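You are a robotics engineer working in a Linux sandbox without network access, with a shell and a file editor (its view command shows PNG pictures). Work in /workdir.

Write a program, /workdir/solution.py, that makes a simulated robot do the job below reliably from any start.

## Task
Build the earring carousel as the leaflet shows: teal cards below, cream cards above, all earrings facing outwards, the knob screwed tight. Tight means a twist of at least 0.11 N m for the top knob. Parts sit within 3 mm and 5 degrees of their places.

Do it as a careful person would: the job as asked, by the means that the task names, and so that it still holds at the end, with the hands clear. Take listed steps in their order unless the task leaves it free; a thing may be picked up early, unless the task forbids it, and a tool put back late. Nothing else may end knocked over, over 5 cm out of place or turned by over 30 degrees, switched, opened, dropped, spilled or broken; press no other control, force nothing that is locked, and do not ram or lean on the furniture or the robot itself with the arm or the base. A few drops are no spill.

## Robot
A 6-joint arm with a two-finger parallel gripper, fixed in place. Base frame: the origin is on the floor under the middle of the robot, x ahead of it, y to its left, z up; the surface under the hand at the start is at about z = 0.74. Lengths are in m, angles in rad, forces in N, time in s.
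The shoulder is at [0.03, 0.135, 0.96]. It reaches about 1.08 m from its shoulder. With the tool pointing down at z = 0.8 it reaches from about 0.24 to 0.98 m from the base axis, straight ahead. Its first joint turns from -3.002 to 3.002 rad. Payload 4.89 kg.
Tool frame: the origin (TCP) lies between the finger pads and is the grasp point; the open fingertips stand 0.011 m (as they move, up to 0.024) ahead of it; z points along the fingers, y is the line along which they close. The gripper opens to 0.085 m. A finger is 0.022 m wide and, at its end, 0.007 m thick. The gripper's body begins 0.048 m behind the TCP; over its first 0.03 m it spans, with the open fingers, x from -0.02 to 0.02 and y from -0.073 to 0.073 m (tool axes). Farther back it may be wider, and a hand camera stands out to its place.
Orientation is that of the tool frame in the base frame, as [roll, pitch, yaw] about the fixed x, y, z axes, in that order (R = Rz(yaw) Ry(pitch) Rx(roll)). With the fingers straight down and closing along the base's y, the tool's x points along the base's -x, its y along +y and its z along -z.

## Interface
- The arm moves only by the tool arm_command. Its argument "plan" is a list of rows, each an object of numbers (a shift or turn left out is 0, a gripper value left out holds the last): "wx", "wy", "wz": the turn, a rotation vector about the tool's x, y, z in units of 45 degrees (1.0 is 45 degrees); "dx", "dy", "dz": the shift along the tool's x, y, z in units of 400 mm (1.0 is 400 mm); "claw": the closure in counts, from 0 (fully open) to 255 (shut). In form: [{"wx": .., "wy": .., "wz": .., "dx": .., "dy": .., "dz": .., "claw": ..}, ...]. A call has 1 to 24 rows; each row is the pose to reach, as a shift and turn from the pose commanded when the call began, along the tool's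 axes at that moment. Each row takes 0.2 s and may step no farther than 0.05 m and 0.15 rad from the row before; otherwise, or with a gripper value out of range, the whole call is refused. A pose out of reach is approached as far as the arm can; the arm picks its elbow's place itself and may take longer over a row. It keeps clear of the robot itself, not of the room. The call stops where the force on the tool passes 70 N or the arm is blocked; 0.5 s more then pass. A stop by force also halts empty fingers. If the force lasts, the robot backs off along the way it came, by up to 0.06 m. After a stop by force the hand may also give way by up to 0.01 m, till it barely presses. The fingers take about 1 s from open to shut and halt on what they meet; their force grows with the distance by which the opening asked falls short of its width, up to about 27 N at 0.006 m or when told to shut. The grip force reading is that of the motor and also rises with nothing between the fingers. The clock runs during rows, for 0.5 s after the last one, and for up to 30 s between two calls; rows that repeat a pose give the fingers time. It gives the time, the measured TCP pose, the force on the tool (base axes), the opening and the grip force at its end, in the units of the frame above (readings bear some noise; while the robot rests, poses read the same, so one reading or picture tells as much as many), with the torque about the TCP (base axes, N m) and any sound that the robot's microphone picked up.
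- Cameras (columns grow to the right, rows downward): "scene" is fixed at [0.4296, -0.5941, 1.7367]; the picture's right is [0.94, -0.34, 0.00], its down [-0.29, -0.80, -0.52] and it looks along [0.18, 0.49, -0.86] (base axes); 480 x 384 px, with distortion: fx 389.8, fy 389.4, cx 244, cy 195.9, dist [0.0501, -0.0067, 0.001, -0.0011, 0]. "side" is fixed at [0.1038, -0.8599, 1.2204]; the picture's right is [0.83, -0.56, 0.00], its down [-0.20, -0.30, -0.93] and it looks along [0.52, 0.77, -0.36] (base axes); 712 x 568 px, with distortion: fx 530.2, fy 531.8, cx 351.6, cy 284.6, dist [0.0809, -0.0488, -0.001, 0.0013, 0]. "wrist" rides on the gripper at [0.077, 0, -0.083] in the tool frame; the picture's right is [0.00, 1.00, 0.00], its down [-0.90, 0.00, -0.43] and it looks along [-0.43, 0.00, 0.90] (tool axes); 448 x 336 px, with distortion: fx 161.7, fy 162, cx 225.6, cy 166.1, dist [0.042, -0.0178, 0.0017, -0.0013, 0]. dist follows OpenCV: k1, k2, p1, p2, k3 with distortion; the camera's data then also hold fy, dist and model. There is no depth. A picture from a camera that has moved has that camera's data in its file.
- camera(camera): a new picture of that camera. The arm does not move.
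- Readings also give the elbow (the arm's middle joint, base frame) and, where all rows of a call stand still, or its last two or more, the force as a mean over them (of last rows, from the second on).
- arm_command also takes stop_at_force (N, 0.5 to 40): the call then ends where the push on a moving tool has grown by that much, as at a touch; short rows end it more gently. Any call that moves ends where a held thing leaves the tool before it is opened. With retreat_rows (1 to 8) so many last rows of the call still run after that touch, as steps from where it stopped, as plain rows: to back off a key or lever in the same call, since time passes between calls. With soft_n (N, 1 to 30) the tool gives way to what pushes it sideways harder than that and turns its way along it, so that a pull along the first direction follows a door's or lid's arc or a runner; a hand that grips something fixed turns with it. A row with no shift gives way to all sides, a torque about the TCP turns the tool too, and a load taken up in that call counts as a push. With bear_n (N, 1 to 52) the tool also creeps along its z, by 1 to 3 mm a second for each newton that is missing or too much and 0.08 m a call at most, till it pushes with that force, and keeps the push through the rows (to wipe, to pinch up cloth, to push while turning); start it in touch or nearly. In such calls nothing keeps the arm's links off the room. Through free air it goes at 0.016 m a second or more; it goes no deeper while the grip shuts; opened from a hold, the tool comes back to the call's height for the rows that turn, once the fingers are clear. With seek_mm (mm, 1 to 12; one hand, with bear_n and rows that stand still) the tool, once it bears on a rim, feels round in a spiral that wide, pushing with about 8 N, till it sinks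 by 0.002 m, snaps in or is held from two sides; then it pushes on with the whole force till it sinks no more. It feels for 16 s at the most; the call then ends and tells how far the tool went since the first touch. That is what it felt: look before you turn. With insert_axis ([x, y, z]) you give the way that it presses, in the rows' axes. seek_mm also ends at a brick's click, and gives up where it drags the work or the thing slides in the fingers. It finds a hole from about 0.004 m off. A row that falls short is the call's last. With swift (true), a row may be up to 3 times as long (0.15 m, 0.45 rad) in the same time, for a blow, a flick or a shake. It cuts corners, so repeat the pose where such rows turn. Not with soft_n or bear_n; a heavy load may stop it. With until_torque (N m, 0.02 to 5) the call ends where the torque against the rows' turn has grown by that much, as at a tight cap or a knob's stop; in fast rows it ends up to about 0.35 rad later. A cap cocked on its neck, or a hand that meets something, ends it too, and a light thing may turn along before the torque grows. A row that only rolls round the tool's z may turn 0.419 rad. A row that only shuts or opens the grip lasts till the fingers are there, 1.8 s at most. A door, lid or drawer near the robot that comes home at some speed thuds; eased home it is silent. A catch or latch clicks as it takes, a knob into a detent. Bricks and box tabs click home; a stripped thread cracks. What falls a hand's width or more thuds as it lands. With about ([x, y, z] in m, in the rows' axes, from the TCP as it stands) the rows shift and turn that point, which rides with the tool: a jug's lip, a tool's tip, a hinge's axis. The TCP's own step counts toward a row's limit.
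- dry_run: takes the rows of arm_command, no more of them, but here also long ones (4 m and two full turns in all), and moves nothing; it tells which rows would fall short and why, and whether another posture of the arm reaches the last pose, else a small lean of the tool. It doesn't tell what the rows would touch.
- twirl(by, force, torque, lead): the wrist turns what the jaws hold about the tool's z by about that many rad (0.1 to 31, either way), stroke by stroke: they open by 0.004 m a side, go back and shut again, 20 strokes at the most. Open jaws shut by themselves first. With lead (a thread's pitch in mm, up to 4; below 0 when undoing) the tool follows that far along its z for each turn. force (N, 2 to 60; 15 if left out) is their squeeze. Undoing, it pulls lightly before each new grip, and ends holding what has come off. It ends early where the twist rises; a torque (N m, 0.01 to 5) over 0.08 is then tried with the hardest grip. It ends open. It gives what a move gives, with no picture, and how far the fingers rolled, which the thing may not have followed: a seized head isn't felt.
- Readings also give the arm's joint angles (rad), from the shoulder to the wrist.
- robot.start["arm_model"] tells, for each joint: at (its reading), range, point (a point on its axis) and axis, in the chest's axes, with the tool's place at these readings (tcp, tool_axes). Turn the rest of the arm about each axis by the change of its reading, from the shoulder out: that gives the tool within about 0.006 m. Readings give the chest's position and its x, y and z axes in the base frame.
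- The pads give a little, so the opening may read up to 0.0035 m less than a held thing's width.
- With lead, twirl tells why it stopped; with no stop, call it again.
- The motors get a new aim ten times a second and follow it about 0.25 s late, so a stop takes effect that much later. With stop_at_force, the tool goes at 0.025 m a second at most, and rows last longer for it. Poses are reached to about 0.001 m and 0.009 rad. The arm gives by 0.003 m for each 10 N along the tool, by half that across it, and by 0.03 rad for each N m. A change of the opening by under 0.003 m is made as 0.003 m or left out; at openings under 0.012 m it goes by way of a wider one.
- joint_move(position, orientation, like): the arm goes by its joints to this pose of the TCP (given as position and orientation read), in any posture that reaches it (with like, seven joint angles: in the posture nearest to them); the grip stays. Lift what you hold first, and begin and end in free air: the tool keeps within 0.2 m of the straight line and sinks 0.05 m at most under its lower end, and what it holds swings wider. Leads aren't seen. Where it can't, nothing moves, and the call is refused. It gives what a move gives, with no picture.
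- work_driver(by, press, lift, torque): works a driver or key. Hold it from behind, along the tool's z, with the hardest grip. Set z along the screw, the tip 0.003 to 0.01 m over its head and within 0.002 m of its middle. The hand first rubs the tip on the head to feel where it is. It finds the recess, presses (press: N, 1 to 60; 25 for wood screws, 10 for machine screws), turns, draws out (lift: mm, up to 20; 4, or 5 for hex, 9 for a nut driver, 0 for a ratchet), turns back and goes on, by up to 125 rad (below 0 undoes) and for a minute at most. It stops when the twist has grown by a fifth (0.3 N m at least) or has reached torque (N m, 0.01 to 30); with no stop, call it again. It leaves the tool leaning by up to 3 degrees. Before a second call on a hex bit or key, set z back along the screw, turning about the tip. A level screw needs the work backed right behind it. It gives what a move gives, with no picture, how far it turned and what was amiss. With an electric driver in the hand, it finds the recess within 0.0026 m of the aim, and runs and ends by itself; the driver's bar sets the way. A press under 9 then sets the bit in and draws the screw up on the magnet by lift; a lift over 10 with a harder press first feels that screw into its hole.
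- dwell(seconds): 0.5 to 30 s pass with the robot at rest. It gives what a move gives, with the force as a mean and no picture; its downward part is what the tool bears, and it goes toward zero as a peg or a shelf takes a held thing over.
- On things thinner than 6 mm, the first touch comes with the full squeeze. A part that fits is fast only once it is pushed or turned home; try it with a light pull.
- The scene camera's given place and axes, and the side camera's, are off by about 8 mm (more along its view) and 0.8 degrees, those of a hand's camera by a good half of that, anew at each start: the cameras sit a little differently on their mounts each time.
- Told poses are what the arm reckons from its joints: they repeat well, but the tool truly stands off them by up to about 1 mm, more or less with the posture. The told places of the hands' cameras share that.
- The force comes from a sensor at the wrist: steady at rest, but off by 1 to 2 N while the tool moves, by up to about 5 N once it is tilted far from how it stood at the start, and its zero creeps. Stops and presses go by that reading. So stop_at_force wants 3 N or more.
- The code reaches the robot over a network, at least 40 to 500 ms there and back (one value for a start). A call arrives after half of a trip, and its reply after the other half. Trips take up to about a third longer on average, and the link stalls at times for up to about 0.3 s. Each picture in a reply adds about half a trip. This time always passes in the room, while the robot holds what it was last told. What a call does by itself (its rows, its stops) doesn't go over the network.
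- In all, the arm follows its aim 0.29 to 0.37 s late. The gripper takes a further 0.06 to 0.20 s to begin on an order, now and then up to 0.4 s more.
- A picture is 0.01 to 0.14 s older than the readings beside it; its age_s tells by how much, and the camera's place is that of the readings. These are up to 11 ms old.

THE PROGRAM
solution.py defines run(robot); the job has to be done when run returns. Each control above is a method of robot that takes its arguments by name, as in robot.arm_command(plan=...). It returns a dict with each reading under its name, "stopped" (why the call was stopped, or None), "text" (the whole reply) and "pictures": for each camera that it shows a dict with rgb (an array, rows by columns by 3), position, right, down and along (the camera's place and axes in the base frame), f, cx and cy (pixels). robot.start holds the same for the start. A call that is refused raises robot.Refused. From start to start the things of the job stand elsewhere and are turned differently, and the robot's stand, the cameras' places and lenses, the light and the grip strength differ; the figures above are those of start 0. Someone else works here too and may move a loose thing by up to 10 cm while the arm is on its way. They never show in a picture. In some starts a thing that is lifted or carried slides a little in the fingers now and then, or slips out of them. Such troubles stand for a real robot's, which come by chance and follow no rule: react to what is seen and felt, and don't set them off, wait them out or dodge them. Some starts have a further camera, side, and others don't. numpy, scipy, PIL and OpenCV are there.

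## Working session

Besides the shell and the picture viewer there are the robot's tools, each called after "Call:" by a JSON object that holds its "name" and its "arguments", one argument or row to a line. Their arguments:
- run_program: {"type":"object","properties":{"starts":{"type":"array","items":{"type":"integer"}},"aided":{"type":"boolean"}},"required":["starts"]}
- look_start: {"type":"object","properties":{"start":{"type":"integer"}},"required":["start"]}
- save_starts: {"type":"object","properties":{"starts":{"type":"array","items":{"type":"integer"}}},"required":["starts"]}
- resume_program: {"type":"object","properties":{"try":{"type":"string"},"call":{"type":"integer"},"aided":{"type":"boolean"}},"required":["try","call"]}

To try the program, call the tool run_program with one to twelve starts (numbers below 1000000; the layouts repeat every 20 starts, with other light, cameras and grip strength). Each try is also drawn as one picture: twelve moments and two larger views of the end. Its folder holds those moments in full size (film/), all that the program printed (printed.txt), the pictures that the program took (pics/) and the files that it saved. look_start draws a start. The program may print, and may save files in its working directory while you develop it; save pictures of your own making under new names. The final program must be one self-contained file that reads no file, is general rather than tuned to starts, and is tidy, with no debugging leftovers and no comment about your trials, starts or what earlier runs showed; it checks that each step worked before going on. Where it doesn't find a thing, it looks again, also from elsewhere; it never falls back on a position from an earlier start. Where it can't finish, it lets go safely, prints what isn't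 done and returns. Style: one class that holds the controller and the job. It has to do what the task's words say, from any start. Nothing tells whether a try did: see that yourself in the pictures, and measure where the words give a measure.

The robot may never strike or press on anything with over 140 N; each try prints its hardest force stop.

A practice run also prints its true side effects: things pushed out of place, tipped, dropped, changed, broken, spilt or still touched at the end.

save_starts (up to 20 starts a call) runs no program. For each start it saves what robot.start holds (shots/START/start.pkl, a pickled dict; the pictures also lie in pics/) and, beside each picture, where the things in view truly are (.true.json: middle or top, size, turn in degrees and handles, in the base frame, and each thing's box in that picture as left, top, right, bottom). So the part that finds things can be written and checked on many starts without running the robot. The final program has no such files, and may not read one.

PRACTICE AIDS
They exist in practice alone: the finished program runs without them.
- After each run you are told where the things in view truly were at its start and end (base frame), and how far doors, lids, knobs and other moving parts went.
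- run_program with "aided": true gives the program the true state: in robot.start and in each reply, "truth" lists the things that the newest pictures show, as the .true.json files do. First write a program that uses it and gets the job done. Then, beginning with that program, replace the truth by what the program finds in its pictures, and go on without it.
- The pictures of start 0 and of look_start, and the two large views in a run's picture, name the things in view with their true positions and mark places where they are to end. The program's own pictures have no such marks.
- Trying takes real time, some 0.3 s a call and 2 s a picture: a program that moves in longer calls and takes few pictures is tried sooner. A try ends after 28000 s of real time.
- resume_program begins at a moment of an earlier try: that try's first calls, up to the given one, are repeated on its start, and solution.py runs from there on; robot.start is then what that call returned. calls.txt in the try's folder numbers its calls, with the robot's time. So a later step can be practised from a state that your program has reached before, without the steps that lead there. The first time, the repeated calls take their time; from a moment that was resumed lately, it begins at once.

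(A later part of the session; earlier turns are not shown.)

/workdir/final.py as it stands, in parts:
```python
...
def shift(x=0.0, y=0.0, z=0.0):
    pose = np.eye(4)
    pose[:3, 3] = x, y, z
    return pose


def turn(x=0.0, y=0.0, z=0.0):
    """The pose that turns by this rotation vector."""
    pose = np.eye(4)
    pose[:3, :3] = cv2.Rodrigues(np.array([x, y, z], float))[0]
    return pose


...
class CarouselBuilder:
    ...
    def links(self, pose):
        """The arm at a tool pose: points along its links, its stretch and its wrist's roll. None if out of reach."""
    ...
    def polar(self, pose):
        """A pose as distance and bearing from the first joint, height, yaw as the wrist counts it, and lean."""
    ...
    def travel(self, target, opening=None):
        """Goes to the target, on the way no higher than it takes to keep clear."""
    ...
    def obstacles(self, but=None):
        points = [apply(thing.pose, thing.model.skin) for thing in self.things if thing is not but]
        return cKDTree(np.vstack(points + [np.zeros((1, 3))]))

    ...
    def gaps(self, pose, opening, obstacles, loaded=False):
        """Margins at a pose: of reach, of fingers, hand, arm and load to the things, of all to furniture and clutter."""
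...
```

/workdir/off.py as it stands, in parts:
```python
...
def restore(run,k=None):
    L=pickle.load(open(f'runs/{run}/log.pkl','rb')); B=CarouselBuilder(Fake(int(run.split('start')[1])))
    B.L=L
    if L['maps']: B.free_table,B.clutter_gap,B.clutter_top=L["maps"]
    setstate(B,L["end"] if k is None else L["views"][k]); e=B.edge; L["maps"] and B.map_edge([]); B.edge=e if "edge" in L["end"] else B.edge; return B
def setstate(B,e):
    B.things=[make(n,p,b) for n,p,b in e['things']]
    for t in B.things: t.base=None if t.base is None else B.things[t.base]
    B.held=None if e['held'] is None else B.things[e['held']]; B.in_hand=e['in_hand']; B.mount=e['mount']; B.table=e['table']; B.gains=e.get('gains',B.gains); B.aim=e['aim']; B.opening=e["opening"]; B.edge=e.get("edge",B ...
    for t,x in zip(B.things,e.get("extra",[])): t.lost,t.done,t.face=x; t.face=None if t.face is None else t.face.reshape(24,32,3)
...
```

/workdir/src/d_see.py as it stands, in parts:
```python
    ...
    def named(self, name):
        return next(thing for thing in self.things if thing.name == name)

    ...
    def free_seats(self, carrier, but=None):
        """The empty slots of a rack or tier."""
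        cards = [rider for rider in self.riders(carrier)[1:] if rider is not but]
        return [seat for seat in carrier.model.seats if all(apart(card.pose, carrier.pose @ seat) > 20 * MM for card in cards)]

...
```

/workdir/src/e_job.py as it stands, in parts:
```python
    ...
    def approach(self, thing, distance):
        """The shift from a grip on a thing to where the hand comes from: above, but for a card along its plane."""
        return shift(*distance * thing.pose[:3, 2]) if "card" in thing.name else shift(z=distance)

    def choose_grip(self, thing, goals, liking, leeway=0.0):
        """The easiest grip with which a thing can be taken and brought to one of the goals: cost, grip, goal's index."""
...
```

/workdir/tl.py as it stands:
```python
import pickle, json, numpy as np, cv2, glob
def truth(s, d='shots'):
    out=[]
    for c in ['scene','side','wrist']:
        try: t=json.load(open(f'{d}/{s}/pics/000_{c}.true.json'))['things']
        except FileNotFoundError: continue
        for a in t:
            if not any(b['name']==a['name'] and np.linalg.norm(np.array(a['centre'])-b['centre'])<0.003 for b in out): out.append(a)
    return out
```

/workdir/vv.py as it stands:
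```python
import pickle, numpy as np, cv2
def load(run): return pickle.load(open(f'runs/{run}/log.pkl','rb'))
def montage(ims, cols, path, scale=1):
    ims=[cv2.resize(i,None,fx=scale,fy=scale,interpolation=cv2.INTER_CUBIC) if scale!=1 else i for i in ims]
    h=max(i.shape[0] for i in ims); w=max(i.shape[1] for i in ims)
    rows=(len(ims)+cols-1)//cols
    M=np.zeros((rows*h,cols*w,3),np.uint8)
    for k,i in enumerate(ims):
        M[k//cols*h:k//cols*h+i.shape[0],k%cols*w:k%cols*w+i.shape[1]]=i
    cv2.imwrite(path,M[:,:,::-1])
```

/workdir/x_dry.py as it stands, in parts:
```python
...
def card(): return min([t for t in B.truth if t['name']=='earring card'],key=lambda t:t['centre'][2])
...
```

```bash
cd /workdir && cat off.py; cat > t1.py <<'EOF'
import pickle,sys,numpy as np
L=pickle.load(open(f'runs/{sys.argv[1]}/log.pkl','rb'))
a,b=float(sys.argv[2]),float(sys.argv[3])
for n,k,r in L['calls']:
    if a<=r['clock']<=b:
        T=r.get('truth',[])
        print(round(r['clock']),n,k,r['position'],np.round(r['orientation'],2),r['joint angles'],r['ft_force'],(r['stopped'] or '')[:150],r.get('sound',''))
        if len(sys.argv)>4: print('      ',[(t['name'][:4],t['centre'],t['yaw'],t.get('tilt')) for t in T if sys.argv[4] in t['name'] and abs(t['centre'][0]-float(sys.argv[5]))<0.13 and abs(t['centre'][1]-float(sys.argv[6]))<0.13])
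EOF
python3 t1.py 034_start12 535 570 r 0.655 -0.045; python3 t1.py 034_start12 222 240;  python3 t1.py 034_start15 412 460
```

```text
import glob,pickle,time,sys
for f in sorted(glob.glob('src/*.py')): exec(compile(open(f).read() if f<'src/c' else '',f,'exec'))
exec(compile(''.join(open(f).read() for f in sorted(glob.glob('src/[c-y]_*.py'))),'cls','exec'))
from vv import montage
from tl import truth
np.set_printoptions(precision=2,suppress=True,linewidth=170)
class Fake:
    def __init__(s,start): s.start=pickle.load(open(f'shots/{start%20}/start.pkl','rb'))
    def camera(s,camera): return {'pictures':{'wrist':s.pic}}
def replay(B,e):
    B.robot.pic=e['pic']; B.tool=lambda:e['tool']; B.reading=dict(B.reading,width=e.get('width',0.085)); v=B.snap(); v.tag=e['tag']; v.e=e; return v
def draw(B,v,things=None,scale=3):
    im=cv2.resize(np.clip(v.rgb,0,255).astype(np.uint8),None,fx=scale,fy=scale,interpolation=cv2.INTER_CUBIC)
    for t in things or B.things:
        pose=inverse(B.camera(v))@t.pose
        for pts,n,mat in visible_edges(v,t.model,pose,B.in_the_way(v,t)):
            px=project(v,apply(pose,pts)); miss,found=find_edges(v,px,n,mat,2)
            for p,m,f in zip(px,miss,found):
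                cv2.circle(im,tuple(np.round((p+.5)*scale-.5).astype(int).tolist()),1,(0,255,0) if f and abs(m)<.9 else (255,0,0),-1)
    return im
TN={'foot':'carousel foot','ring':'bearing ring','spacer':'spacer tube','knob':'top knob','rack':'card rack','teal card':'earring card','cream card':'earring card','other card':'earring card'}
def err(name,pose,T):
    c=apply(pose,[0,0,SHAPES[name].height/2]); m=[t for t in T if t['name']==TN.get(name,name)]
    if not m: return None
    t=min(m,key=lambda t:np.linalg.norm(np.array(t['centre'])-c))
    e=np.r_[(c-t['centre'])*1e3, wrap(heading(pose)-t['yaw']*DEG,QUARTER)/DEG if ('tier' in name or 'card' in name or name=='rack') else 0]
    return e.round(1)
def new(name,pose=None): return SimpleNamespace(name=name,model=SHAPES[name],pose=np.eye(4) if pose is None else pose)
def restore(run,k=None):
    L=pickle.load(open(f'runs/{run}/log.pkl','rb')); B=CarouselBuilder(Fake(int(run.split('start')[1])))
    B.L=L
    if L['maps']: B.free_table,B.clutter_gap,B.clutter_top=L["maps"]
    setstate(B,L["end"] if k is None else L["views"][k]); e=B.edge; L["maps"] and B.map_edge([]); B.edge=e if "edge" in L["end"] else B.edge; return B
def setstate(B,e):
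    B.things=[make(n,p,b) for n,p,b in e['things']]
    for t in B.things: t.base=None if t.base is None else B.things[t.base]
    B.held=None if e['held'] is None else B.things[e['held']]; B.in_hand=e['in_hand']; B.mount=e['mount']; B.table=e['table']; B.gains=e.get('gains',B.gains); B.aim=e['aim']; B.opening=e["opening"]; B.edge=e.get("edge",B.edge)
    for t,x in zip(B.things,e.get("extra",[])): t.lost,t.done,t.face=x; t.face=None if t.face is None else t.face.reshape(24,32,3)
def view(B,k): return replay(B,B.L['views'][k])
536 arm_command {} [0.7986, -0.152, 0.8287] [-3.14  0.52 -1.64] [-0.531, 0.853, 0.0, 1.185, 1.791, 1.107, -2.094] [0.1, -1.2, 0.0]  
       [('caro', [0.655, -0.044, 0.842], -105.0, 0), ('bear', [0.656, -0.044, 0.761], -156.0, 0), ('larg', [0.655, -0.044, 0.786], -159.0, 0), ('earr', [0.712, -0.023, 0.806], 111.0, 3), ('earr', [0.635, 0.013, 0.806], -159.0, 2), ('earr', [0.599, -0.066, 0.806], -69.0, 2)]
538 arm_command {} [0.7987, -0.1522, 0.8581] [-3.14  0.52 -1.64] [-0.531, 0.822, 0.0, 1.162, 1.735, 1.107, -2.094] [0.4, -1.2, -0.6]  
       [('caro', [0.655, -0.044, 0.842], -105.0, 0), ('bear', [0.656, -0.044, 0.761], -156.0, 0), ('larg', [0.655, -0.044, 0.786], -159.0, 0), ('earr', [0.712, -0.023, 0.806], 111.0, 3), ('earr', [0.635, 0.013, 0.806], -159.0, 2), ('earr', [0.599, -0.066, 0.806], -69.0, 2)]
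544 arm_command {} [0.7119, -0.1319, 0.9271] [3.14 0.52 1.89] [-0.248, 0.461, 0.0, 1.751, 2.515, 2.004, 0.932] [-0.3, 2.1, 1.4]  
       [('caro', [0.655, -0.044, 0.842], -105.0, 0), ('bear', [0.656, -0.044, 0.761], -156.0, 0), ('larg', [0.655, -0.044, 0.786], -159.0, 0), ('earr', [0.712, -0.023, 0.806], 111.0, 3), ('earr', [0.635, 0.013, 0.806], -159.0, 2), ('earr', [0.715, -0.137, 0.881], 109.0, 0), ('earr', [0.599, -0.066, 0.806], -69.0, 2)]
548 arm_command {} [0.6805, -0.0969, 0.8816] [-3.14  0.52  0.37] [-0.258, 0.691, 0.0, 1.281, 1.539, 1.862, 2.583] [0.6, -1.3, -0.6]  
       [('caro', [0.655, -0.044, 0.842], -105.0, 0), ('bear', [0.656, -0.044, 0.761], -156.0, 0), ('larg', [0.655, -0.044, 0.786], -159.0, 0), ('earr', [0.712, -0.023, 0.806], 111.0, 3), ('earr', [0.635, 0.013, 0.806], -159.0, 2), ('earr', [0.675, -0.1, 0.835], 21.0, 0), ('earr', [0.599, -0.066, 0.806], -69.0, 2)]
550 arm_command {'stop_at_force': 5} [0.6812, -0.0963, 0.8708] [-3.14  0.52  0.37] [-0.257, 0.703, 0.0, 1.292, 1.56, 1.862, 2.583] [0.6, -0.7, -0.8]  
       [('caro', [0.655, -0.044, 0.842], -105.0, 0), ('bear', [0.656, -0.044, 0.761], -156.0, 0), ('larg', [0.655, -0.044, 0.786], -159.0, 0), ('earr', [0.712, -0.023, 0.806], 111.0, 3), ('earr', [0.635, 0.013, 0.806], -159.0, 2), ('earr', [0.676, -0.1, 0.824], 21.0, 0), ('earr', [0.599, -0.066, 0.806], -69.0, 2)]
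552 arm_command {'stop_at_force': 3} [0.6813, -0.0965, 0.8589] [-3.14  0.52  0.37] [-0.257, 0.716, 0.0, 1.304, 1.585, 1.862, 2.583] [0.5, -0.7, -0.7]  
       [('caro', [0.655, -0.044, 0.842], -105.0, 0), ('bear', [0.656, -0.044, 0.761], -156.0, 0), ('larg', [0.655, -0.044, 0.786], -159.0, 0), ('earr', [0.712, -0.023, 0.806], 111.0, 3), ('earr', [0.635, 0.013, 0.806], -159.0, 2), ('earr', [0.676, -0.1, 0.812], 21.0, 0), ('earr', [0.599, -0.066, 0.806], -69.0, 2)]
553 arm_command {'stop_at_force': 5} [0.6812, -0.0964, 0.8533] [-3.14  0.52  0.37] [-0.257, 0.721, 0.0, 1.309, 1.595, 1.862, 2.583] [0.7, -0.8, -0.8]  
       [('caro', [0.655, -0.044, 0.842], -105.0, 0), ('bear', [0.656, -0.044, 0.761], -156.0, 0), ('larg', [0.655, -0.044, 0.786], -159.0, 0), ('earr', [0.712, -0.023, 0.806], 111.0, 3), ('earr', [0.635, 0.013, 0.806], -159.0, 2), ('earr', [0.676, -0.1, 0.807], 21.0, 0), ('earr', [0.599, -0.066, 0.806], -69.0, 2)]
555 arm_command {} [0.6812, -0.0964, 0.8532] [-3.14  0.52  0.37] [-0.257, 0.721, 0.0, 1.309, 1.595, 1.862, 2.583] [0.8, -0.8, -0.8]  
       [('caro', [0.655, -0.044, 0.842], -105.0, 0), ('bear', [0.656, -0.044, 0.761], -156.0, 0), ('larg', [0.655, -0.044, 0.786], -159.0, 0), ('earr', [0.712, -0.023, 0.806], 111.0, 3), ('earr', [0.635, 0.013, 0.806], -159.0, 2), ('earr', [0.676, -0.1, 0.806], 21.0, 1), ('earr', [0.599, -0.066, 0.806], -69.0, 2)]
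556 arm_command {} [0.6809, -0.0965, 0.8932] [-3.14  0.52  0.37] [-0.257, 0.681, 0.0, 1.269, 1.515, 1.862, 2.583] [0.7, -0.5, -1.3]  
       [('caro', [0.655, -0.044, 0.842], -105.0, 0), ('bear', [0.656, -0.044, 0.761], -156.0, 0), ('larg', [0.655, -0.044, 0.786], -159.0, 0), ('earr', [0.712, -0.023, 0.806], 111.0, 3), ('earr', [0.635, 0.013, 0.806], -159.0, 2), ('earr', [0.676, -0.1, 0.806], 21.0, 1), ('earr', [0.599, -0.066, 0.806], -69.0, 2)]
562 arm_command {} [0.6899, -0.1161, 0.9356] [-3.14  0.47 -3.05] [-0.49, 0.304, 0.0, 1.969, 2.674, 1.321, -0.532] [-0.6, 1.2, 1.3]  
       [('caro', [0.656, -0.046, 0.842], -107.0, 0), ('bear', [0.656, -0.046, 0.761], -159.0, 0), ('larg', [0.656, -0.046, 0.786], -166.0, 0), ('earr', [0.715, -0.031, 0.806], 104.0, 3), ('earr', [0.753, 0.048, 0.742], -33.0, 90), ('earr', [0.671, -0.105, 0.806], 14.0, 3), ('earr', [0.598, -0.06, 0.806], -76.0, 1)]
567 arm_command {} [0.6959, -0.1306, 0.9297] [ 3.14  0.44 -1.04] [-0.496, 0.611, 0.0, 1.276, 1.506, 1.349, -2.634] [1.4, -1.6, -0.7]  
       [('caro', [0.656, -0.046, 0.842], -107.0, 0), ('bear', [0.656, -0.046, 0.761], -159.0, 0), ('larg', [0.656, -0.046, 0.786], -166.0, 0), ('earr', [0.715, -0.031, 0.806], 104.0, 3), ('earr', [0.753, 0.048, 0.742], -33.0, 90), ('earr', [0.671, -0.105, 0.806], 14.0, 3), ('earr', [0.598, -0.06, 0.806], -76.0, 1)]
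222 arm_command {} [0.2951, 0.2737, 0.8055] [3.14 0.   2.04] [0.482, 0.079, 0.0, 2.524, 2.606, 1.571, 1.585] [-0.1, 0.8, -0.7]  
224 arm_command {} [0.2912, 0.2515, 0.85] [3.14 0.   2.09] [0.424, -0.117, 0.0, 2.522, 2.407, 1.571, 1.471] [0.2, 0.6, -0.2]  
230 arm_command {} [0.1969, 0.2743, 0.7416] [-2.05 -0.   -2.19] [1.326, 0.642, 0.0, 2.391, 2.416, 2.545, 0.707] [-2.7, 4.7, 2.5]  
236 arm_command {} [0.2921, 0.2511, 0.8497] [3.14 0.   2.09] [0.422, -0.115, 0.0, 2.522, 2.41, 1.573, 1.471] [-0.5, 1.0, -0.3]  
238 arm_command {} [0.2918, 0.2507, 0.8497] [3.14 0.   2.09] [0.422, -0.115, 0.0, 2.522, 2.409, 1.573, 1.473] [-0.4, 0.8, -0.1]  
239 arm_command {} [0.2918, 0.2507, 0.8896] [3.14 0.   2.09] [0.422, -0.223, 0.0, 2.463, 2.243, 1.571, 1.473] [0.0, 0.7, -0.2]  
413 arm_command {} [0.2803, -0.3003, 0.848] [-3.14 -0.    1.57] [-1.304, -0.024, 0.0, 2.445, 2.417, 1.574, 0.269] [0.2, 0.3, -1.0]  
420 arm_command {} [0.1999, -0.2771, 0.7419] [-2.57  0.   -0.94] [-1.857, 0.3, 0.0, 2.543, 2.374, 1.241, 2.14] [-0.2, -0.9, -1.4]  
426 arm_command {} [0.2801, -0.2999, 0.8486] [-3.14 -0.    1.57] [-1.306, -0.028, 0.0, 2.447, 2.417, 1.571, 0.265] [0.1, -0.2, -0.8]  
427 arm_command {} [0.28, -0.2999, 0.8486] [-3.14 -0.    1.57] [-1.306, -0.028, 0.0, 2.447, 2.417, 1.571, 0.265] [-0.1, 0.1, -0.7]  
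429 arm_command {} [0.2799, -0.2997, 0.889] [-3.14 -0.    1.57] [-1.306, -0.129, 0.0, 2.393, 2.262, 1.571, 0.265] [0.7, 0.1, -0.9]  
435 arm_command {} [0.2215, -0.3199, 0.7618] [-2.44 -0.   -0.94] [-1.813, 0.351, 0.0, 2.37, 2.15, 1.145, 2.135] [0.0, -1.4, -2.5]  
437 arm_command {} [0.2039, -0.284, 0.7439] [-1.97 -0.   -0.94] [-1.983, 0.621, 0.0, 2.25, 1.754, 1.091, 1.789] [0.1, -2.9, -2.5]  
438 arm_command {} [0.2039, -0.2841, 0.7438] [-1.96 -0.   -0.94] [-1.984, 0.627, 0.0, 2.246, 1.745, 1.091, 1.784] [0.1, -3.2, -2.3]  
440 arm_command {} [0.2039, -0.2841, 0.7438] [-1.96 -0.   -0.94] [-1.984, 0.627, 0.0, 2.246, 1.745, 1.091, 1.784] [-0.1, -3.1, -2.1]  
442 arm_command {} [0.2187, -0.3129, 0.7843] [-1.96 -0.   -0.93] [-1.923, 0.545, 0.0, 2.173, 1.607, 1.038, 1.815] [0.4, -1.8, -1.9]  
454 arm_command {} [0.2186, -0.3126, 0.7837] [-2.03  0.   -0.94] [-1.915, 0.504, 0.0, 2.203, 1.67, 1.049, 1.861] [-0.1, -2.8, -2.7]  
456 arm_command {} [0.2185, -0.3129, 0.7839] [-1.96 -0.01 -0.94] [-1.927, 0.543, 0.0, 2.176, 1.609, 1.037, 1.81] [-0.8, -2.9, -2.9]  
458 arm_command {} [0.2186, -0.3128, 0.7839] [-1.96 -0.01 -0.94] [-1.925, 0.543, 0.0, 2.176, 1.609, 1.037, 1.81] [-0.7, -2.4, -2.8]  
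459 arm_command {} [0.2328, -0.3405, 0.8237] [-1.96 -0.01 -0.93] [-1.873, 0.482, 0.0, 2.093, 1.482, 0.991, 1.84] [-0.6, -1.9, -3.3]  
```

View /workdir/runs/034_start12/film.png

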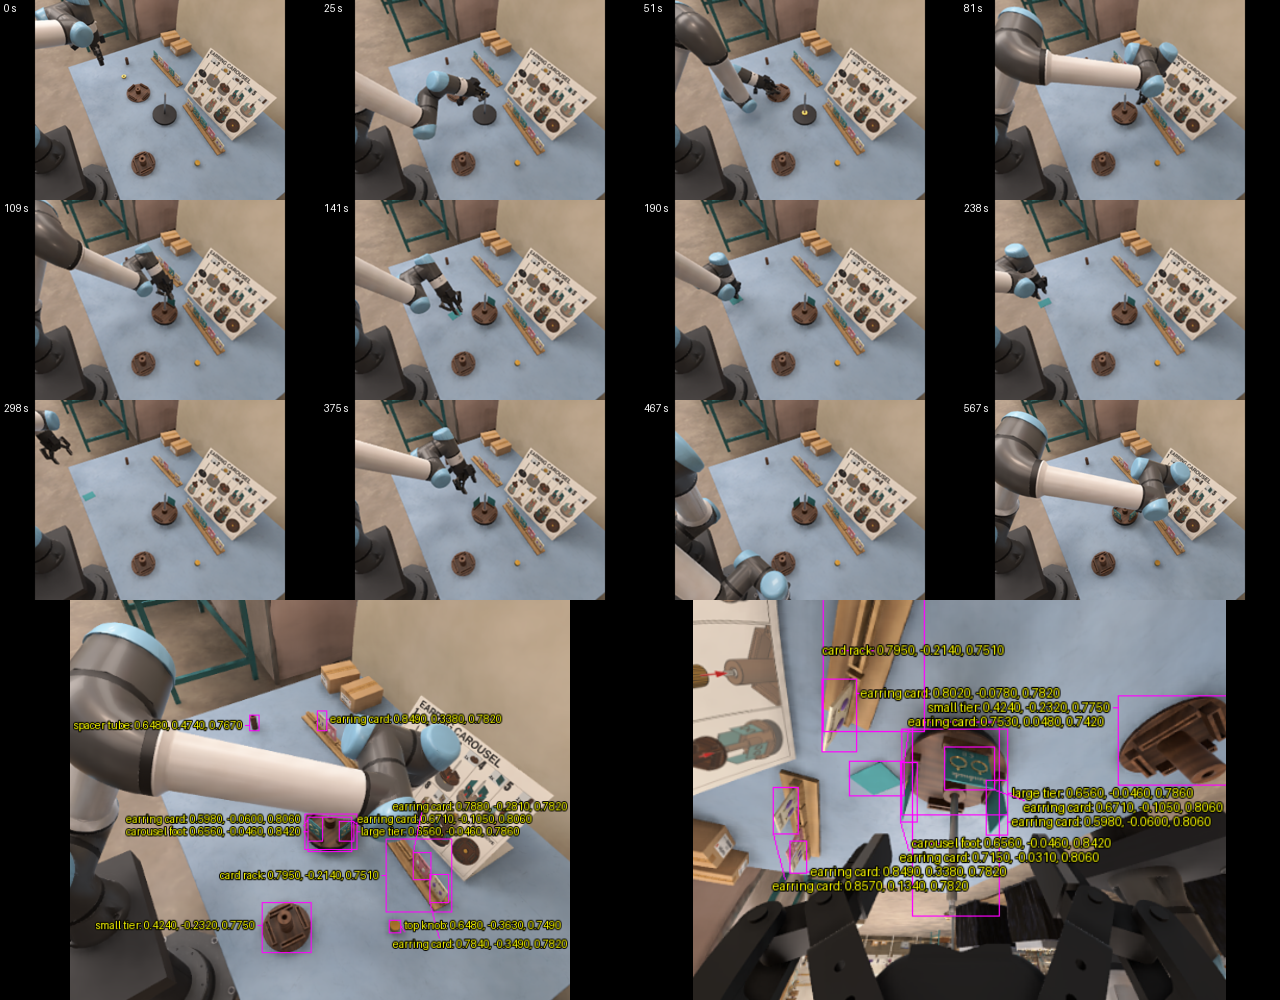

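```bash
cd /workdir && cat > t2.py <<'EOF'
exec(open('off.py').read())
B=restore('034_start12',44); 
L=B.L
def pose(r): return shift(*r['position'])@turn(*Rotation.from_euler('xyz',r['orientation']).as_rotvec())
c=[r for n,k,r in L['calls'] if 555.5<r['clock']<570]
setstate(B,L['views'][45]); B.aim=pose(c[0]); B.opening=0.013; B.reading=c[0]
tgt=pose(c[-1]); obs=B.obstacles()
def drive(path,ops):
    for p,o in list(zip(path,ops))[::2]: print(B.polar(p).round(2),o,(B.gaps(p,o,obs)*1e3).round(0))
B.drive=drive
print(B.gaps(B.aim,0.085,obs)*1e3)
B.travel(tgt,0.085)
print('---- 15')
B=restore('034_start15',31); card=[t for t in B.things if 'card' in t.name and t.base is None][0]
B.reading=[r for n,k,r in B.L['calls'] if r['clock']<414][-1]; obs=B.obstacles(card)
tier=B.named('large tier'); goals=[tier.pose@s for s in B.free_seats(tier,card)]
_,g,i=B.choose_grip(card,goals,lambda t:abs(t-30*DEG)/2)
def drive(path,ops):
    for k,(p,o) in enumerate(zip(path,ops)): print(k,p[:3,3].round(3),Rotation.from_matrix(p[:3,:3]).as_euler('xyz').round(2),round(B.links(p).span,2),round(B.links(p).roll,2),(B.gaps(p,o,obs)*1e3).round(0))
B.drive=drive
B.travel(B.approach(card,HOVER)@card.pose@g,0.02)
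EOF
python3 t2.py
```

```text
[20.    0.6   1.16 20.   20.   20.   20.  ]
[ 0.63 -0.15  0.89 -2.73 -0.   -0.52] 0.085 [20.  1.  2. 20. 20. 20. 20.]
[ 0.63 -0.16  0.9  -2.51 -0.   -0.51] 0.085 [20.  0.  1. 20. 20. 20. 20.]
[ 0.63 -0.16  0.9  -2.27 -0.   -0.51] 0.085 [20.  2.  1. 20. 20. 20. 20.]
[ 0.63 -0.16  0.9  -2.03 -0.   -0.5 ] 0.085 [20. 11.  2. 20. 20. 20. 20.]
[ 0.63 -0.16  0.9  -1.79 -0.   -0.5 ] 0.085 [20. 20.  5. 20. 20. 20. 20.]
[ 0.63 -0.17  0.9  -1.55 -0.   -0.5 ] 0.085 [20. 20. 15. 20. 20. 20. 20.]
[ 0.63 -0.17  0.91 -1.31 -0.   -0.49] 0.085 [20. 20. 20. 20. 20. 20. 20.]
[ 0.64 -0.17  0.91 -1.06 -0.   -0.49] 0.085 [20. 20. 20. 20. 20. 20. 20.]
[ 0.64 -0.17  0.91 -0.82 -0.   -0.49] 0.085 [20. 20. 20. 20. 20. 20. 20.]
[ 0.64 -0.18  0.91 -0.58 -0.   -0.48] 0.085 [20. 20. 20. 20. 20. 20. 20.]
[ 0.64 -0.18  0.91 -0.34  0.   -0.48] 0.085 [20. 20. 15. 20. 20. 20. 20.]
[ 0.64 -0.18  0.93 -0.1   0.   -0.47] 0.085 [20. 20. 11. 20. 20. 20. 20.]
[ 0.64 -0.18  0.93  0.14  0.   -0.47] 0.085 [20. 20. 12. 20. 20. 20. 20.]
[ 0.64 -0.19  0.93  0.38  0.   -0.47] 0.085 [20. 20. 18. 20. 20. 20. 20.]
[ 0.64 -0.19  0.93  0.62  0.   -0.46] 0.085 [20. 20. 20. 20. 20. 20. 20.]
[ 0.64 -0.19  0.93  0.87  0.   -0.46] 0.085 [20. 20. 20. 20. 20. 20. 20.]
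[ 0.65 -0.19  0.93  1.11  0.   -0.45] 0.085 [20. 20. 20. 20. 20. 20. 20.]
[ 0.65 -0.2   0.93  1.35  0.   -0.45] 0.085 [20. 20. 20. 20. 20. 20. 20.]
[ 0.65 -0.2   0.93  1.59  0.   -0.45] 0.085 [20. 20. 20. 20. 20. 20. 20.]
[ 0.65 -0.2   0.93  1.83  0.   -0.44] 0.085 [20. 20. 20. 20. 20. 20. 20.]
[ 0.65 -0.2   0.93  2.05  0.   -0.44] 0.085 [20. 20. 20. 20. 20. 20. 20.]
[ 0.65 -0.2   0.93  2.1   0.   -0.44] 0.085 [20. 20. 20. 20. 20. 20. 20.]
---- 15
0 [ 0.28 -0.3   0.85] [-3.13 -0.    1.52] 0.28 0.33 [20. 20. 20. 20. 20. 20. 20.]
1 [ 0.28 -0.3   0.85] [-3.11 -0.    1.43] 0.28 0.43 [20. 20. 20. 20. 20. 20. 20.]
2 [ 0.27 -0.3   0.84] [-3.09 -0.    1.31] 0.28 0.55 [20. 20. 20. 20. 20. 20. 20.]
3 [ 0.27 -0.3   0.84] [-3.07 -0.    1.19] 0.28 0.67 [20. 20. 20. 20. 20. 20. 20.]
4 [ 0.26 -0.3   0.83] [-3.05 -0.    1.07] 0.29 0.78 [20. 20. 20. 20. 20. 20. 20.]
5 [ 0.26 -0.3   0.83] [-3.03 -0.    0.96] 0.29 0.9 [20. 20. 20. 20. 20. 20. 20.]
6 [ 0.25 -0.3   0.82] [-3.   -0.    0.84] 0.29 1.01 [20. 20. 20. 20. 20. 20. 20.]
7 [ 0.25 -0.29  0.82] [-2.98 -0.    0.72] 0.29 1.11 [20. 20. 20. 20. 20. 20. 20.]
8 [ 0.25 -0.29  0.81] [-2.96 -0.    0.6 ] 0.29 1.21 [20. 20. 20. 20. 20. 20. 20.]
9 [ 0.24 -0.29  0.81] [-2.94 -0.    0.48] 0.29 1.31 [20. 20. 20. 20. 20. 20. 20.]
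10 [ 0.24 -0.29  0.8 ] [-2.91 -0.    0.36] 0.3 1.41 [20. 20. 20. 20. 20. 20. 20.]
11 [ 0.23 -0.29  0.8 ] [-2.89 -0.    0.25] 0.3 1.5 [20. 20. 20. 20. 20. 20. 20.]
12 [ 0.23 -0.29  0.79] [-2.87 -0.    0.13] 0.29 1.58 [20. 20. 20. 20. 20. 20. 20.]
13 [ 0.23 -0.29  0.79] [-2.85 -0.    0.01] 0.29 1.66 [20. 20. 20. 20. 20. 20. 20.]
14 [ 0.22 -0.29  0.78] [-2.82 -0.   -0.11] 0.29 1.74 [20. 20. 20. 20. 20. 20. 20.]
15 [ 0.22 -0.29  0.78] [-2.8  -0.   -0.23] 0.29 1.82 [20. 20. 20. 20. 20. 20. 20.]
16 [ 0.21 -0.28  0.77] [-2.78 -0.   -0.35] 0.28 1.89 [20. 20. 20. 20. 20. 20. 20.]
17 [ 0.21 -0.28  0.77] [-2.76 -0.   -0.46] 0.27 1.96 [20. 20. 20. 20. 20. 20. 20.]
18 [ 0.21 -0.28  0.76] [-2.74 -0.   -0.58] 0.27 2.03 [20. 20. 20. 20. 20. 20. 20.]
19 [ 0.2  -0.28  0.76] [-2.71 -0.   -0.7 ] 0.26 2.09 [20. 20. 20. 20. 20. 20. 20.]
20 [ 0.2  -0.28  0.75] [-2.69 -0.   -0.82] 0.24 2.15 [20. 20. 20. 20. 20. 20. 20.]
21 [ 0.2  -0.28  0.74] [-2.67 -0.   -0.93] 0.23 2.21 [20. 20. 20. 20. 20. 20. 20.]
22 [ 0.2  -0.28  0.74] [-2.56 -0.   -0.93] 0.25 2.13 [20. 20. 20. 20. 20. 20. 20.]
23 [ 0.2  -0.28  0.74] [-2.44 -0.   -0.93] 0.27 2.06 [20. 20. 20. 20. 20. 20. 20.]
24 [ 0.2  -0.28  0.74] [-2.32 -0.   -0.93] 0.29 1.99 [20. 20. 20. 20. 20. 20. 20.]
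25 [ 0.2  -0.28  0.74] [-2.2  -0.   -0.93] 0.31 1.91 [20. 20. 20. 20. 20. 20. 20.]
26 [ 0.2  -0.28  0.74] [-2.08 -0.   -0.93] 0.33 1.85 [20. 20. 20. 20. 20. 20. 20.]
27 [ 0.2  -0.28  0.74] [-1.96 -0.   -0.93] 0.35 1.78 [20. 20. 20. 20. 20. 20. 20.]
28 [ 0.2  -0.28  0.74] [-1.84 -0.   -0.93] 0.38 1.71 [20. 20. 20. 20. 20. 20. 20.]
29 [ 0.2  -0.28  0.74] [-1.72 -0.   -0.93] 0.4 1.65 [20. 20. 20. 20. 20. 20. 20.]
30 [ 0.2  -0.28  0.74] [-1.62 -0.   -0.93] 0.42 1.6 [20. 20. 20. 20. 20. 20. 20.]
31 [ 0.2  -0.28  0.74] [-1.57  0.   -0.93] 0.42 1.57 [20. 20. 20. 20. 20. 20. 20.]
32 [ 0.2  -0.28  0.74] [-1.57  0.   -0.93] 0.42 1.57 [20. 20. 20. 20. 20. 20. 20.]
```

```bash
cd /workdir && ls runs/022*; head -c 1500 runs/022*/log.txt; ls *.py; python3 -c "
import pickle
s=pickle.load(open('shots/15/start.pkl','rb')); print(s['arm_model']['range'])"; grep -l dry_run *.py
```

```text
calls.txt
dry.pkl
film
film.png
log.pkl
log.txt
pics
printed.txt
solution.py
[701 2s] real 199 cpu 19 pics 0
an.py
base.py
calls.py
dev_dry.py
dev_geo.py
dev_survey.py
dev_wrap.py
e1.py
e2.py
e3.py
e4.py
e5.py
e6.py
e7.py
e8.py
e9.py
ed.py
final.py
geo0.py
jl.py
mkexp.py
off.py
p1.py
show.py
solution.py
t1.py
t10.py
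t11.py
t12.py
t13.py
t14.py
t15.py
t16.py
t17.py
t2.py
t3.py
t4.py
t5.py
t6.py
t7.py
t8.py
t9.py
t_map.py
t_seg.py
tl.py
vv.py
x_dry.py
[[-2.96706, 2.96706], [-1.65806, 1.95477], [0.0, 0.0], [0.03491, 2.86234], [-1.15192, 4.76475], [-2.96706, 2.96706], [-3.05433, 3.05433]]
dev_dry.py
dev_wrap.py
e2.py
solution.py
```

```bash
cd /workdir && sed 's/  */ /g' runs/034_start3/log.txt | awk '/STEP 4/,0' | grep -v -e 'STOP \[3\]' -e ' search '| cut -c1-150 | head -60; sed 's/  */ /g' runs/034_start16/log.txt | awk '/STEP 3/,0' | grep -v -e 'STOP \[3\]' | cut -c1-150 | head -36
```

```text
[53 114s] STEP 4 teal card 2
[55 117s] measure rack v [14] True 64/64 move [-0.3 -0.5 0. 0. 0. -0. ] err [-0.2 1.2 0.9] yaw 0.0 tilt 0
[55 117s] seated teal card 39/39 move [ 0.1 0.5 -0.2 -0. 0.6 -0.1] err [1.8 1.5 0.4] yaw 0.1 tilt 1
[55 117s] read True pattern 0.55
[55 117s] PICK teal card tilt 40 gyaw 90.0 roll 1.6 span 0.63 gaps [20. 20. 18.3 20. 20. 20. 20. ]
[57 122s] measure rack v [15] True 62/62 move [ 0.2 -0.6 0. 0. 0. -0. ] err [-0.5 1.8 0.9] yaw 0.0 tilt 0
[61 128s] picked w 0.0022 err [1.4 2.1 0.5] yaw 0.1 tilt 0
[61 128s] ENTER roll -2.1 gaps [20. 20. 13.2 20. 20. 20. 20. ] held err [1.4 2.1 0.5] yaw 0.1 tilt 0
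[61 128s] INJECT teal card row 22 of 24
[62 128s] STOP [] row 0: the held thing left the tool [0.7021, -0.0027, 0.9352] [0.5, -1.1, 2.1] 0.0 
[63 128s] SLIDE teal card world [ 76.7 -24.7 -107.4] tilt 0.0 -> 1.0 at [0.783, -0.019, 0.782] after 10.1 w 0.0
[63 137s] PRINT Setback at teal card 2: the arm stopped in row 0: the held thing left the tool.
[67 142s] LOST ['teal card'] v 16
[69 149s] LOCATED teal card at [748.1 31.9 13.8] lean 95 x_up -0.93 top -99 base None err [0.1 0.9 2.2] yaw 14.8 tilt 84
[75 167s] DRAG True 26 at [692. 109.7 13.8] lean 95 x_up -0.93 top -99 base None err [-79. -6.3 -27.8] yaw -1.2 tilt 1
[79 174s] LOCATED teal card at [742.9 31.7 8.6] lean 93 x_up -0.97 top -93 base None err [-0.1 0.7 2. ] yaw 13.1 tilt 88
[85 192s] DRAG True 25 at [692. 109.7 8.6] lean 93 x_up -0.97 top -93 base None err [-79. -6.3 -33. ] yaw 4.1 tilt 1
[89 199s] LOCATED teal card at [742.5 31.8 8.5] lean 93 x_up -0.98 top -94 base None err [-0.5 0.8 1.9] yaw 12.9 tilt 88
[95 218s] DRAG True 25 at [692. 109.7 8.5] lean 93 x_up -0.98 top -94 base None err [-79. -6.3 -33.1] yaw 2.9 tilt 1
[99 225s] LOCATED teal card at [742.4 32.4 8.6] lean 93 x_up -0.98 top -94 base None err [-0.6 0.4 2. ] yaw 13.0 tilt 88
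[105 243s] DRAG True 28 at [684. 121.1 8.6] lean 93 x_up -0.98 top -94 base None err [-87. 5.1 -33. ] yaw 3.0 tilt 1
[109 250s] LOCATED teal card at [742. 32.2 9.1] lean 93 x_up -0.97 top -94 base None err [0. 0.2 2.5] yaw 12.6 tilt 88
[115 269s] DRAG True 28 at [684. 121.1 9.1] lean 93 x_up -0.97 top -94 base None err [-87. 5.1 -32.5] yaw 2.6 tilt 1
[119 276s] LOCATED teal card at [741.9 32.7 8.4] lean 93 x_up -0.98 top -95 base None err [-0.1 0.7 1.8] yaw 13.9 tilt 88
[125 295s] DRAG True 28 at [684. 121.1 8.4] lean 93 x_up -0.98 top -95 base None err [-87. 5.1 -33.2] yaw 3.9 tilt 1
[129 302s] LOCATED teal card at [741.4 33. 8.8] lean 93 x_up -0.98 top -95 base None err [-0.6 0. 2.2] yaw 13.6 tilt 88
[135 319s] DRAG True 28 at [684. 121.1 8.8] lean 93 x_up -0.98 top -95 base None err [-87. 5.1 -32.8] yaw 2.6 tilt 1
[139 326s] LOCATED teal card at [741.2 33.2 8.6] lean 93 x_up -0.98 top -96 base None err [0.2 0.2 2. ] yaw 15.1 tilt 88
[145 345s] DRAG True 28 at [684. 121.1 8.6] lean 93 x_up -0.98 top -96 base None err [-87. 5.1 -33. ] yaw 4.1 tilt 1
[145 345s] PRINT Setback at teal card 2: there is no clear way to take the teal card.
[151 354s] LOCATED teal card at [740.8 33.5 8.3] lean 93 x_up -0.98 top -96 base None err [-0.2 0.5 1.7] yaw 14.0 tilt 88
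[157 373s] DRAG True 28 at [684. 121.1 8.3] lean 93 x_up -0.98 top -96 base None err [-87. 4.1 -33.3] yaw 2.0 tilt 1
[161 380s] LOCATED teal card at [740.7 33.5 8.2] lean 93 x_up -0.98 top -96 base None err [-0.3 0.5 1.6] yaw 16.2 tilt 87
[167 398s] DRAG True 28 at [684. 121.1 8.2] lean 93 x_up -0.98 top -96 base None err [-87. 4.1 -33.4] yaw 4.2 tilt 1
[171 405s] LOCATED teal card at [740.6 33.9 7.8] lean 94 x_up -0.98 top -97 base None err [-0.4 -0.1 1.2] yaw 21.0 tilt 87
[177 425s] DRAG True 28 at [684. 121.1 7.8] lean 94 x_up -0.98 top -97 base None err [-87. 4.1 -33.8] yaw 8.0 tilt 1
[181 432s] LOCATED teal card at [740.4 34.1 8.4] lean 93 x_up -0.98 top -98 base None err [0.4 0.1 1.8] yaw 16.6 tilt 87
[187 451s] DRAG True 27 at [684. 121.1 8.4] lean 93 x_up -0.98 top -98 base None err [-87. 4.1 -33.2] yaw 3.6 tilt 1
[191 458s] LOCATED teal card at [740.2 34.2 7.7] lean 94 x_up -0.98 top -98 base None err [0.2 0.2 1.1] yaw 19.5 tilt 87
[197 477s] DRAG True 27 at [684. 121.1 7.7] lean 94 x_up -0.98 top -98 base None err [-87. 4.1 -33.9] yaw 5.5 tilt 1
[201 484s] LOCATED teal card at [739.8 34.9 8.6] lean 93 x_up -0.98 top -99 base None err [-0.2 0.9 2. ] yaw 18.2 tilt 87
[207 504s] DRAG True 27 at [684. 121.1 8.6] lean 93 x_up -0.98 top -99 base None err [-87. 4.1 -33. ] yaw 3.2 tilt 1
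[211 511s] LOCATED teal card at [739.8 34.9 7.6] lean 94 x_up -0.98 top -100 base None err [-0.2 0.9 1. ] yaw 21.8 tilt 87
[217 530s] DRAG True 27 at [684. 121.1 7.6] lean 94 x_up -0.98 top -100 base None err [-87. 4.1 -34. ] yaw 5.8 tilt 2
[221 538s] LOCATED teal card at [739.4 35. 8.2] lean 94 x_up -0.98 top -101 base None err [-0.6 0. 1.6] yaw 22.8 tilt 87
[227 557s] DRAG True 27 at [684. 121.1 8.2] lean 94 x_up -0.98 top -101 base None err [-87. 4.1 -33.4] yaw 6.8 tilt 2
[227 557s] PRINT Setback at teal card 2: there is no clear way to take the teal card.
[233 567s] LOCATED teal card at [739.1 35.6 8.1] lean 94 x_up -0.98 top -102 base None err [0.1 0.6 1.5] yaw 23.2 tilt 87
[239 586s] DRAG True 27 at [684. 121.1 8.1] lean 94 x_up -0.98 top -102 base None err [-87. 4.1 -33.5] yaw 5.2 tilt 2
[243 594s] LOCATED teal card at [738.9 35.8 8.2] lean 94 x_up -0.98 top -103 base None err [-0.1 0.8 1.6] yaw 21.6 tilt 87
[249 613s] DRAG True 27 at [684. 121.1 8.2] lean 94 x_up -0.98 top -103 base None err [-87. 4.1 -33.4] yaw 2.6 tilt 2
[253 620s] LOCATED teal card at [738.4 36.1 8.4] lean 94 x_up -0.98 top -104 base None err [-0.6 0.1 1.8] yaw 22.1 tilt 87
[259 640s] DRAG True 27 at [684. 121.1 8.4] lean 94 x_up -0.98 top -104 base None err [-87. 4.1 -33.2] yaw 2.1 tilt 2
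[263 647s] LOCATED teal card at [738.3 36.7 8.2] lean 94 x_up -0.98 top -105 base None err [0.3 0.7 1.6] yaw 20.8 tilt 87
[269 667s] DRAG True 27 at [684. 121.1 8.2] lean 94 x_up -0.98 top -105 base None err [-87. 4.1 -33.4] yaw -0.2 tilt 2
[273 674s] LOCATED teal card at [738.1 36.8 8.3] lean 94 x_up -0.98 top -106 base None err [0.1 0.8 1.7] yaw 20.0 tilt 87
[279 694s] DRAG True 27 at [684. 121.1 8.3] lean 94 x_up -0.98 top -106 base None err [-87. 4.1 -33.3] yaw -1.0 tilt 2
[283 701s] LOCATED teal card at [737.8 37.4 8.4] lean 94 x_up -0.98 top -106 base None err [-0.2 0.4 1.8] yaw 21.0 tilt 87
[289 720s] DRAG True 26 at [684. 121.1 8.4] lean 94 x_up -0.98 top -106 base None err [-87. 4.1 -33.2] yaw -1.0 tilt 2
[293 727s] LOCATED teal card at [737.4 37.9 8.1] lean 93 x_up -0.98 top -107 base None err [-0.6 0.9 1.5] yaw 18.9 tilt 87
[36 80s] STEP 3 teal card 1
[38 84s] measure rack v [10] True 63/63 move [-0.4 -0.1 0. 0. 0. 0.1] err [ 0.2 -0.5 0.2] yaw 0.0 tilt 0
[38 84s] seated teal card 39/39 move [ 0.1 0. -0.1 0. 0.5 -0.2] err [ 1.7 -0.3 -0.3] yaw 0.1 tilt 1
[38 84s] read True pattern 0.59
[38 84s] PICK teal card tilt 40 gyaw -90.0 roll -1.7 span 0.76 gaps [20. 20. 18.3 20. 20. 20. 20. ]
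[40 89s] measure rack v [11] True 54/54 move [ 0.4 0.5 0. 0. 0. -0.2] err [-0.1 -1.1 0.2] yaw 0.0 tilt 0
[44 95s] picked w 0.0019 err [ 0.8 -0.7 -0.1] yaw -0.1 tilt 0
[44 95s] ENTER roll -1.8 gaps [20. 20. 13.9 20. 20. 20. 20. ] held err [ 0.8 -0.7 -0.1] yaw -0.1 tilt 0
[44 95s] INJECT teal card row 15 of 18
[45 95s] STOP [] row 0: the held thing left the tool [0.6402, -0.0396, 0.8806] [0.8, 0.1, -2.0] 0.0 
[46 95s] SLIDE teal card world [-14.7 23.3 -66.4] tilt 0.0 -> 36.0 at [0.628, -0.008, 0.769] after 7.8 w 0.0
[46 102s] PRINT Setback at teal card 1: the arm stopped in row 0: the held thing left the tool.
[50 108s] LOST ['teal card'] v 12
[50 108s] search teal card [12] 0.91 at [629.4 -8.4 27.4] lean 37 x_up 0.60 top -23 base None err [ 1.4 -0.4 -1.9] yaw 0.6 tilt 36 cpu 0.9
[52 113s] search teal card [12, 13] 0.96 at [628.7 -8.4 28.1] lean 144 x_up -0.59 top 157 base None err [ 0.7 -0.4 -1.2] yaw -0.2 tilt 36 cpu 1.5
[52 113s] LOCATED teal card at [628.7 -8.4 28.1] lean 36 x_up 0.59 top -23 base None err [ 0.7 -0.4 -1.2] yaw -0.2 tilt 36
[57 128s] DRAG True 20 at [589. 51.1 28.1] lean 36 x_up 0.59 top -23 base None err [-37. 58.1 0.8] yaw -0.2 tilt 40
[59 131s] search teal card [14] 0.9 at [626.5 -7.6 26.5] lean 36 x_up 0.59 top -23 base None err [ 0.5 -0.6 -0.8] yaw -0.5 tilt 40 cpu 0.7
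[61 135s] search teal card [14, 15] 0.96 at [626. -7. 27.3] lean 141 x_up 0.63 top 156 base None err [-0. -0. 0.] yaw -1.0 tilt 40 cpu 1.4
[61 135s] LOCATED teal card at [626. -7. 27.3] lean 39 x_up 0.63 top -24 base None err [-0. -0. 0.] yaw -1.0 tilt 40
[66 151s] DRAG True 21 at [588.1 59.9 27.3] lean 39 x_up 0.63 top -24 base None err [-37.9 66.9 0. ] yaw -0.0 tilt 40
[68 154s] search teal card [16] 0.89 at [627. -7.8 25.9] lean 39 x_up 0.62 top -24 base None err [ 1. -0.8 -1.4] yaw 10.3 tilt 40 cpu 0.9
[70 159s] search teal card [16, 17] 0.95 at [627.2 -7.6 25.8] lean 41 x_up 0.65 top -24 base None err [ 1.2 -0.6 -1.5] yaw 0.3 tilt 40 cpu 1.2
[70 159s] LOCATED teal card at [627.2 -7.6 25.8] lean 41 x_up 0.65 top -24 base None err [ 1.2 -0.6 -1.5] yaw 0.3 tilt 40
[75 173s] DRAG True 21 at [588.1 59.9 25.8] lean 41 x_up 0.65 top -24 base None err [-36.9 65.9 -1.5] yaw 0.3 tilt 41
[77 176s] search teal card [18] 0.9 at [625.7 -6.5 25.9] lean 42 x_up -0.67 top -24 base None err [ 0.7 -0.5 -1.4] yaw -8.3 tilt 41 cpu 0.9
[79 180s] search teal card [18, 19] 0.96 at [625.9 -6.8 25.9] lean 42 x_up 0.66 top -24 base None err [ 0.9 -0.8 -1.4] yaw -0.5 tilt 41 cpu 1.4
[79 180s] LOCATED teal card at [625.9 -6.8 25.9] lean 42 x_up 0.66 top -24 base None err [ 0.9 -0.8 -1.4] yaw -0.5 tilt 41
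[84 195s] DRAG True 21 at [588.1 59.9 25.9] lean 42 x_up 0.66 top -24 base None err [-36.9 65.9 -1.4] yaw -0.5 tilt 42
[86 198s] search teal card [20] 0.91 at [626.1 -7.2 25.6] lean 39 x_up 0.63 top -25 base None err [ 1.1 -1.2 -1.7] yaw 5.2 tilt 42 cpu 0.7
[88 203s] search teal card [20, 21] 0.95 at [626.5 -7.1 25.1] lean 42 x_up 0.67 top -24 base None err [ 1.5 -1.1 -2.2] yaw 0.3 tilt 42 cpu 1.2
[88 203s] LOCATED teal card at [626.5 -7.1 25.1] lean 42 x_up 0.67 top -24 base None err [ 1.5 -1.1 -2.2] yaw 0.3 tilt 42
[93 217s] DRAG True 21 at [588.1 59.9 25.1] lean 42 x_up 0.67 top -24 base None err [-36.9 65.9 -2.2] yaw 0.3 tilt 42
[95 220s] search teal card [22] 0.91 at [625.9 -7. 25.6] lean 40 x_up 0.63 top -25 base None err [ 0.9 -1. -1.7] yaw 8.3 tilt 42 cpu 0.8
[97 226s] search teal card [22, 23] 0.96 at [626.2 -6.9 25.5] lean 138 x_up -0.67 top 156 base None err [ 1.2 -0.9 -1.8] yaw 0.5 tilt 42 cpu 1.1
[97 226s] LOCATED teal card at [626.2 -6.9 25.5] lean 42 x_up 0.67 top -24 base None err [ 1.2 -0.9 -1.8] yaw 0.5 tilt 42
```

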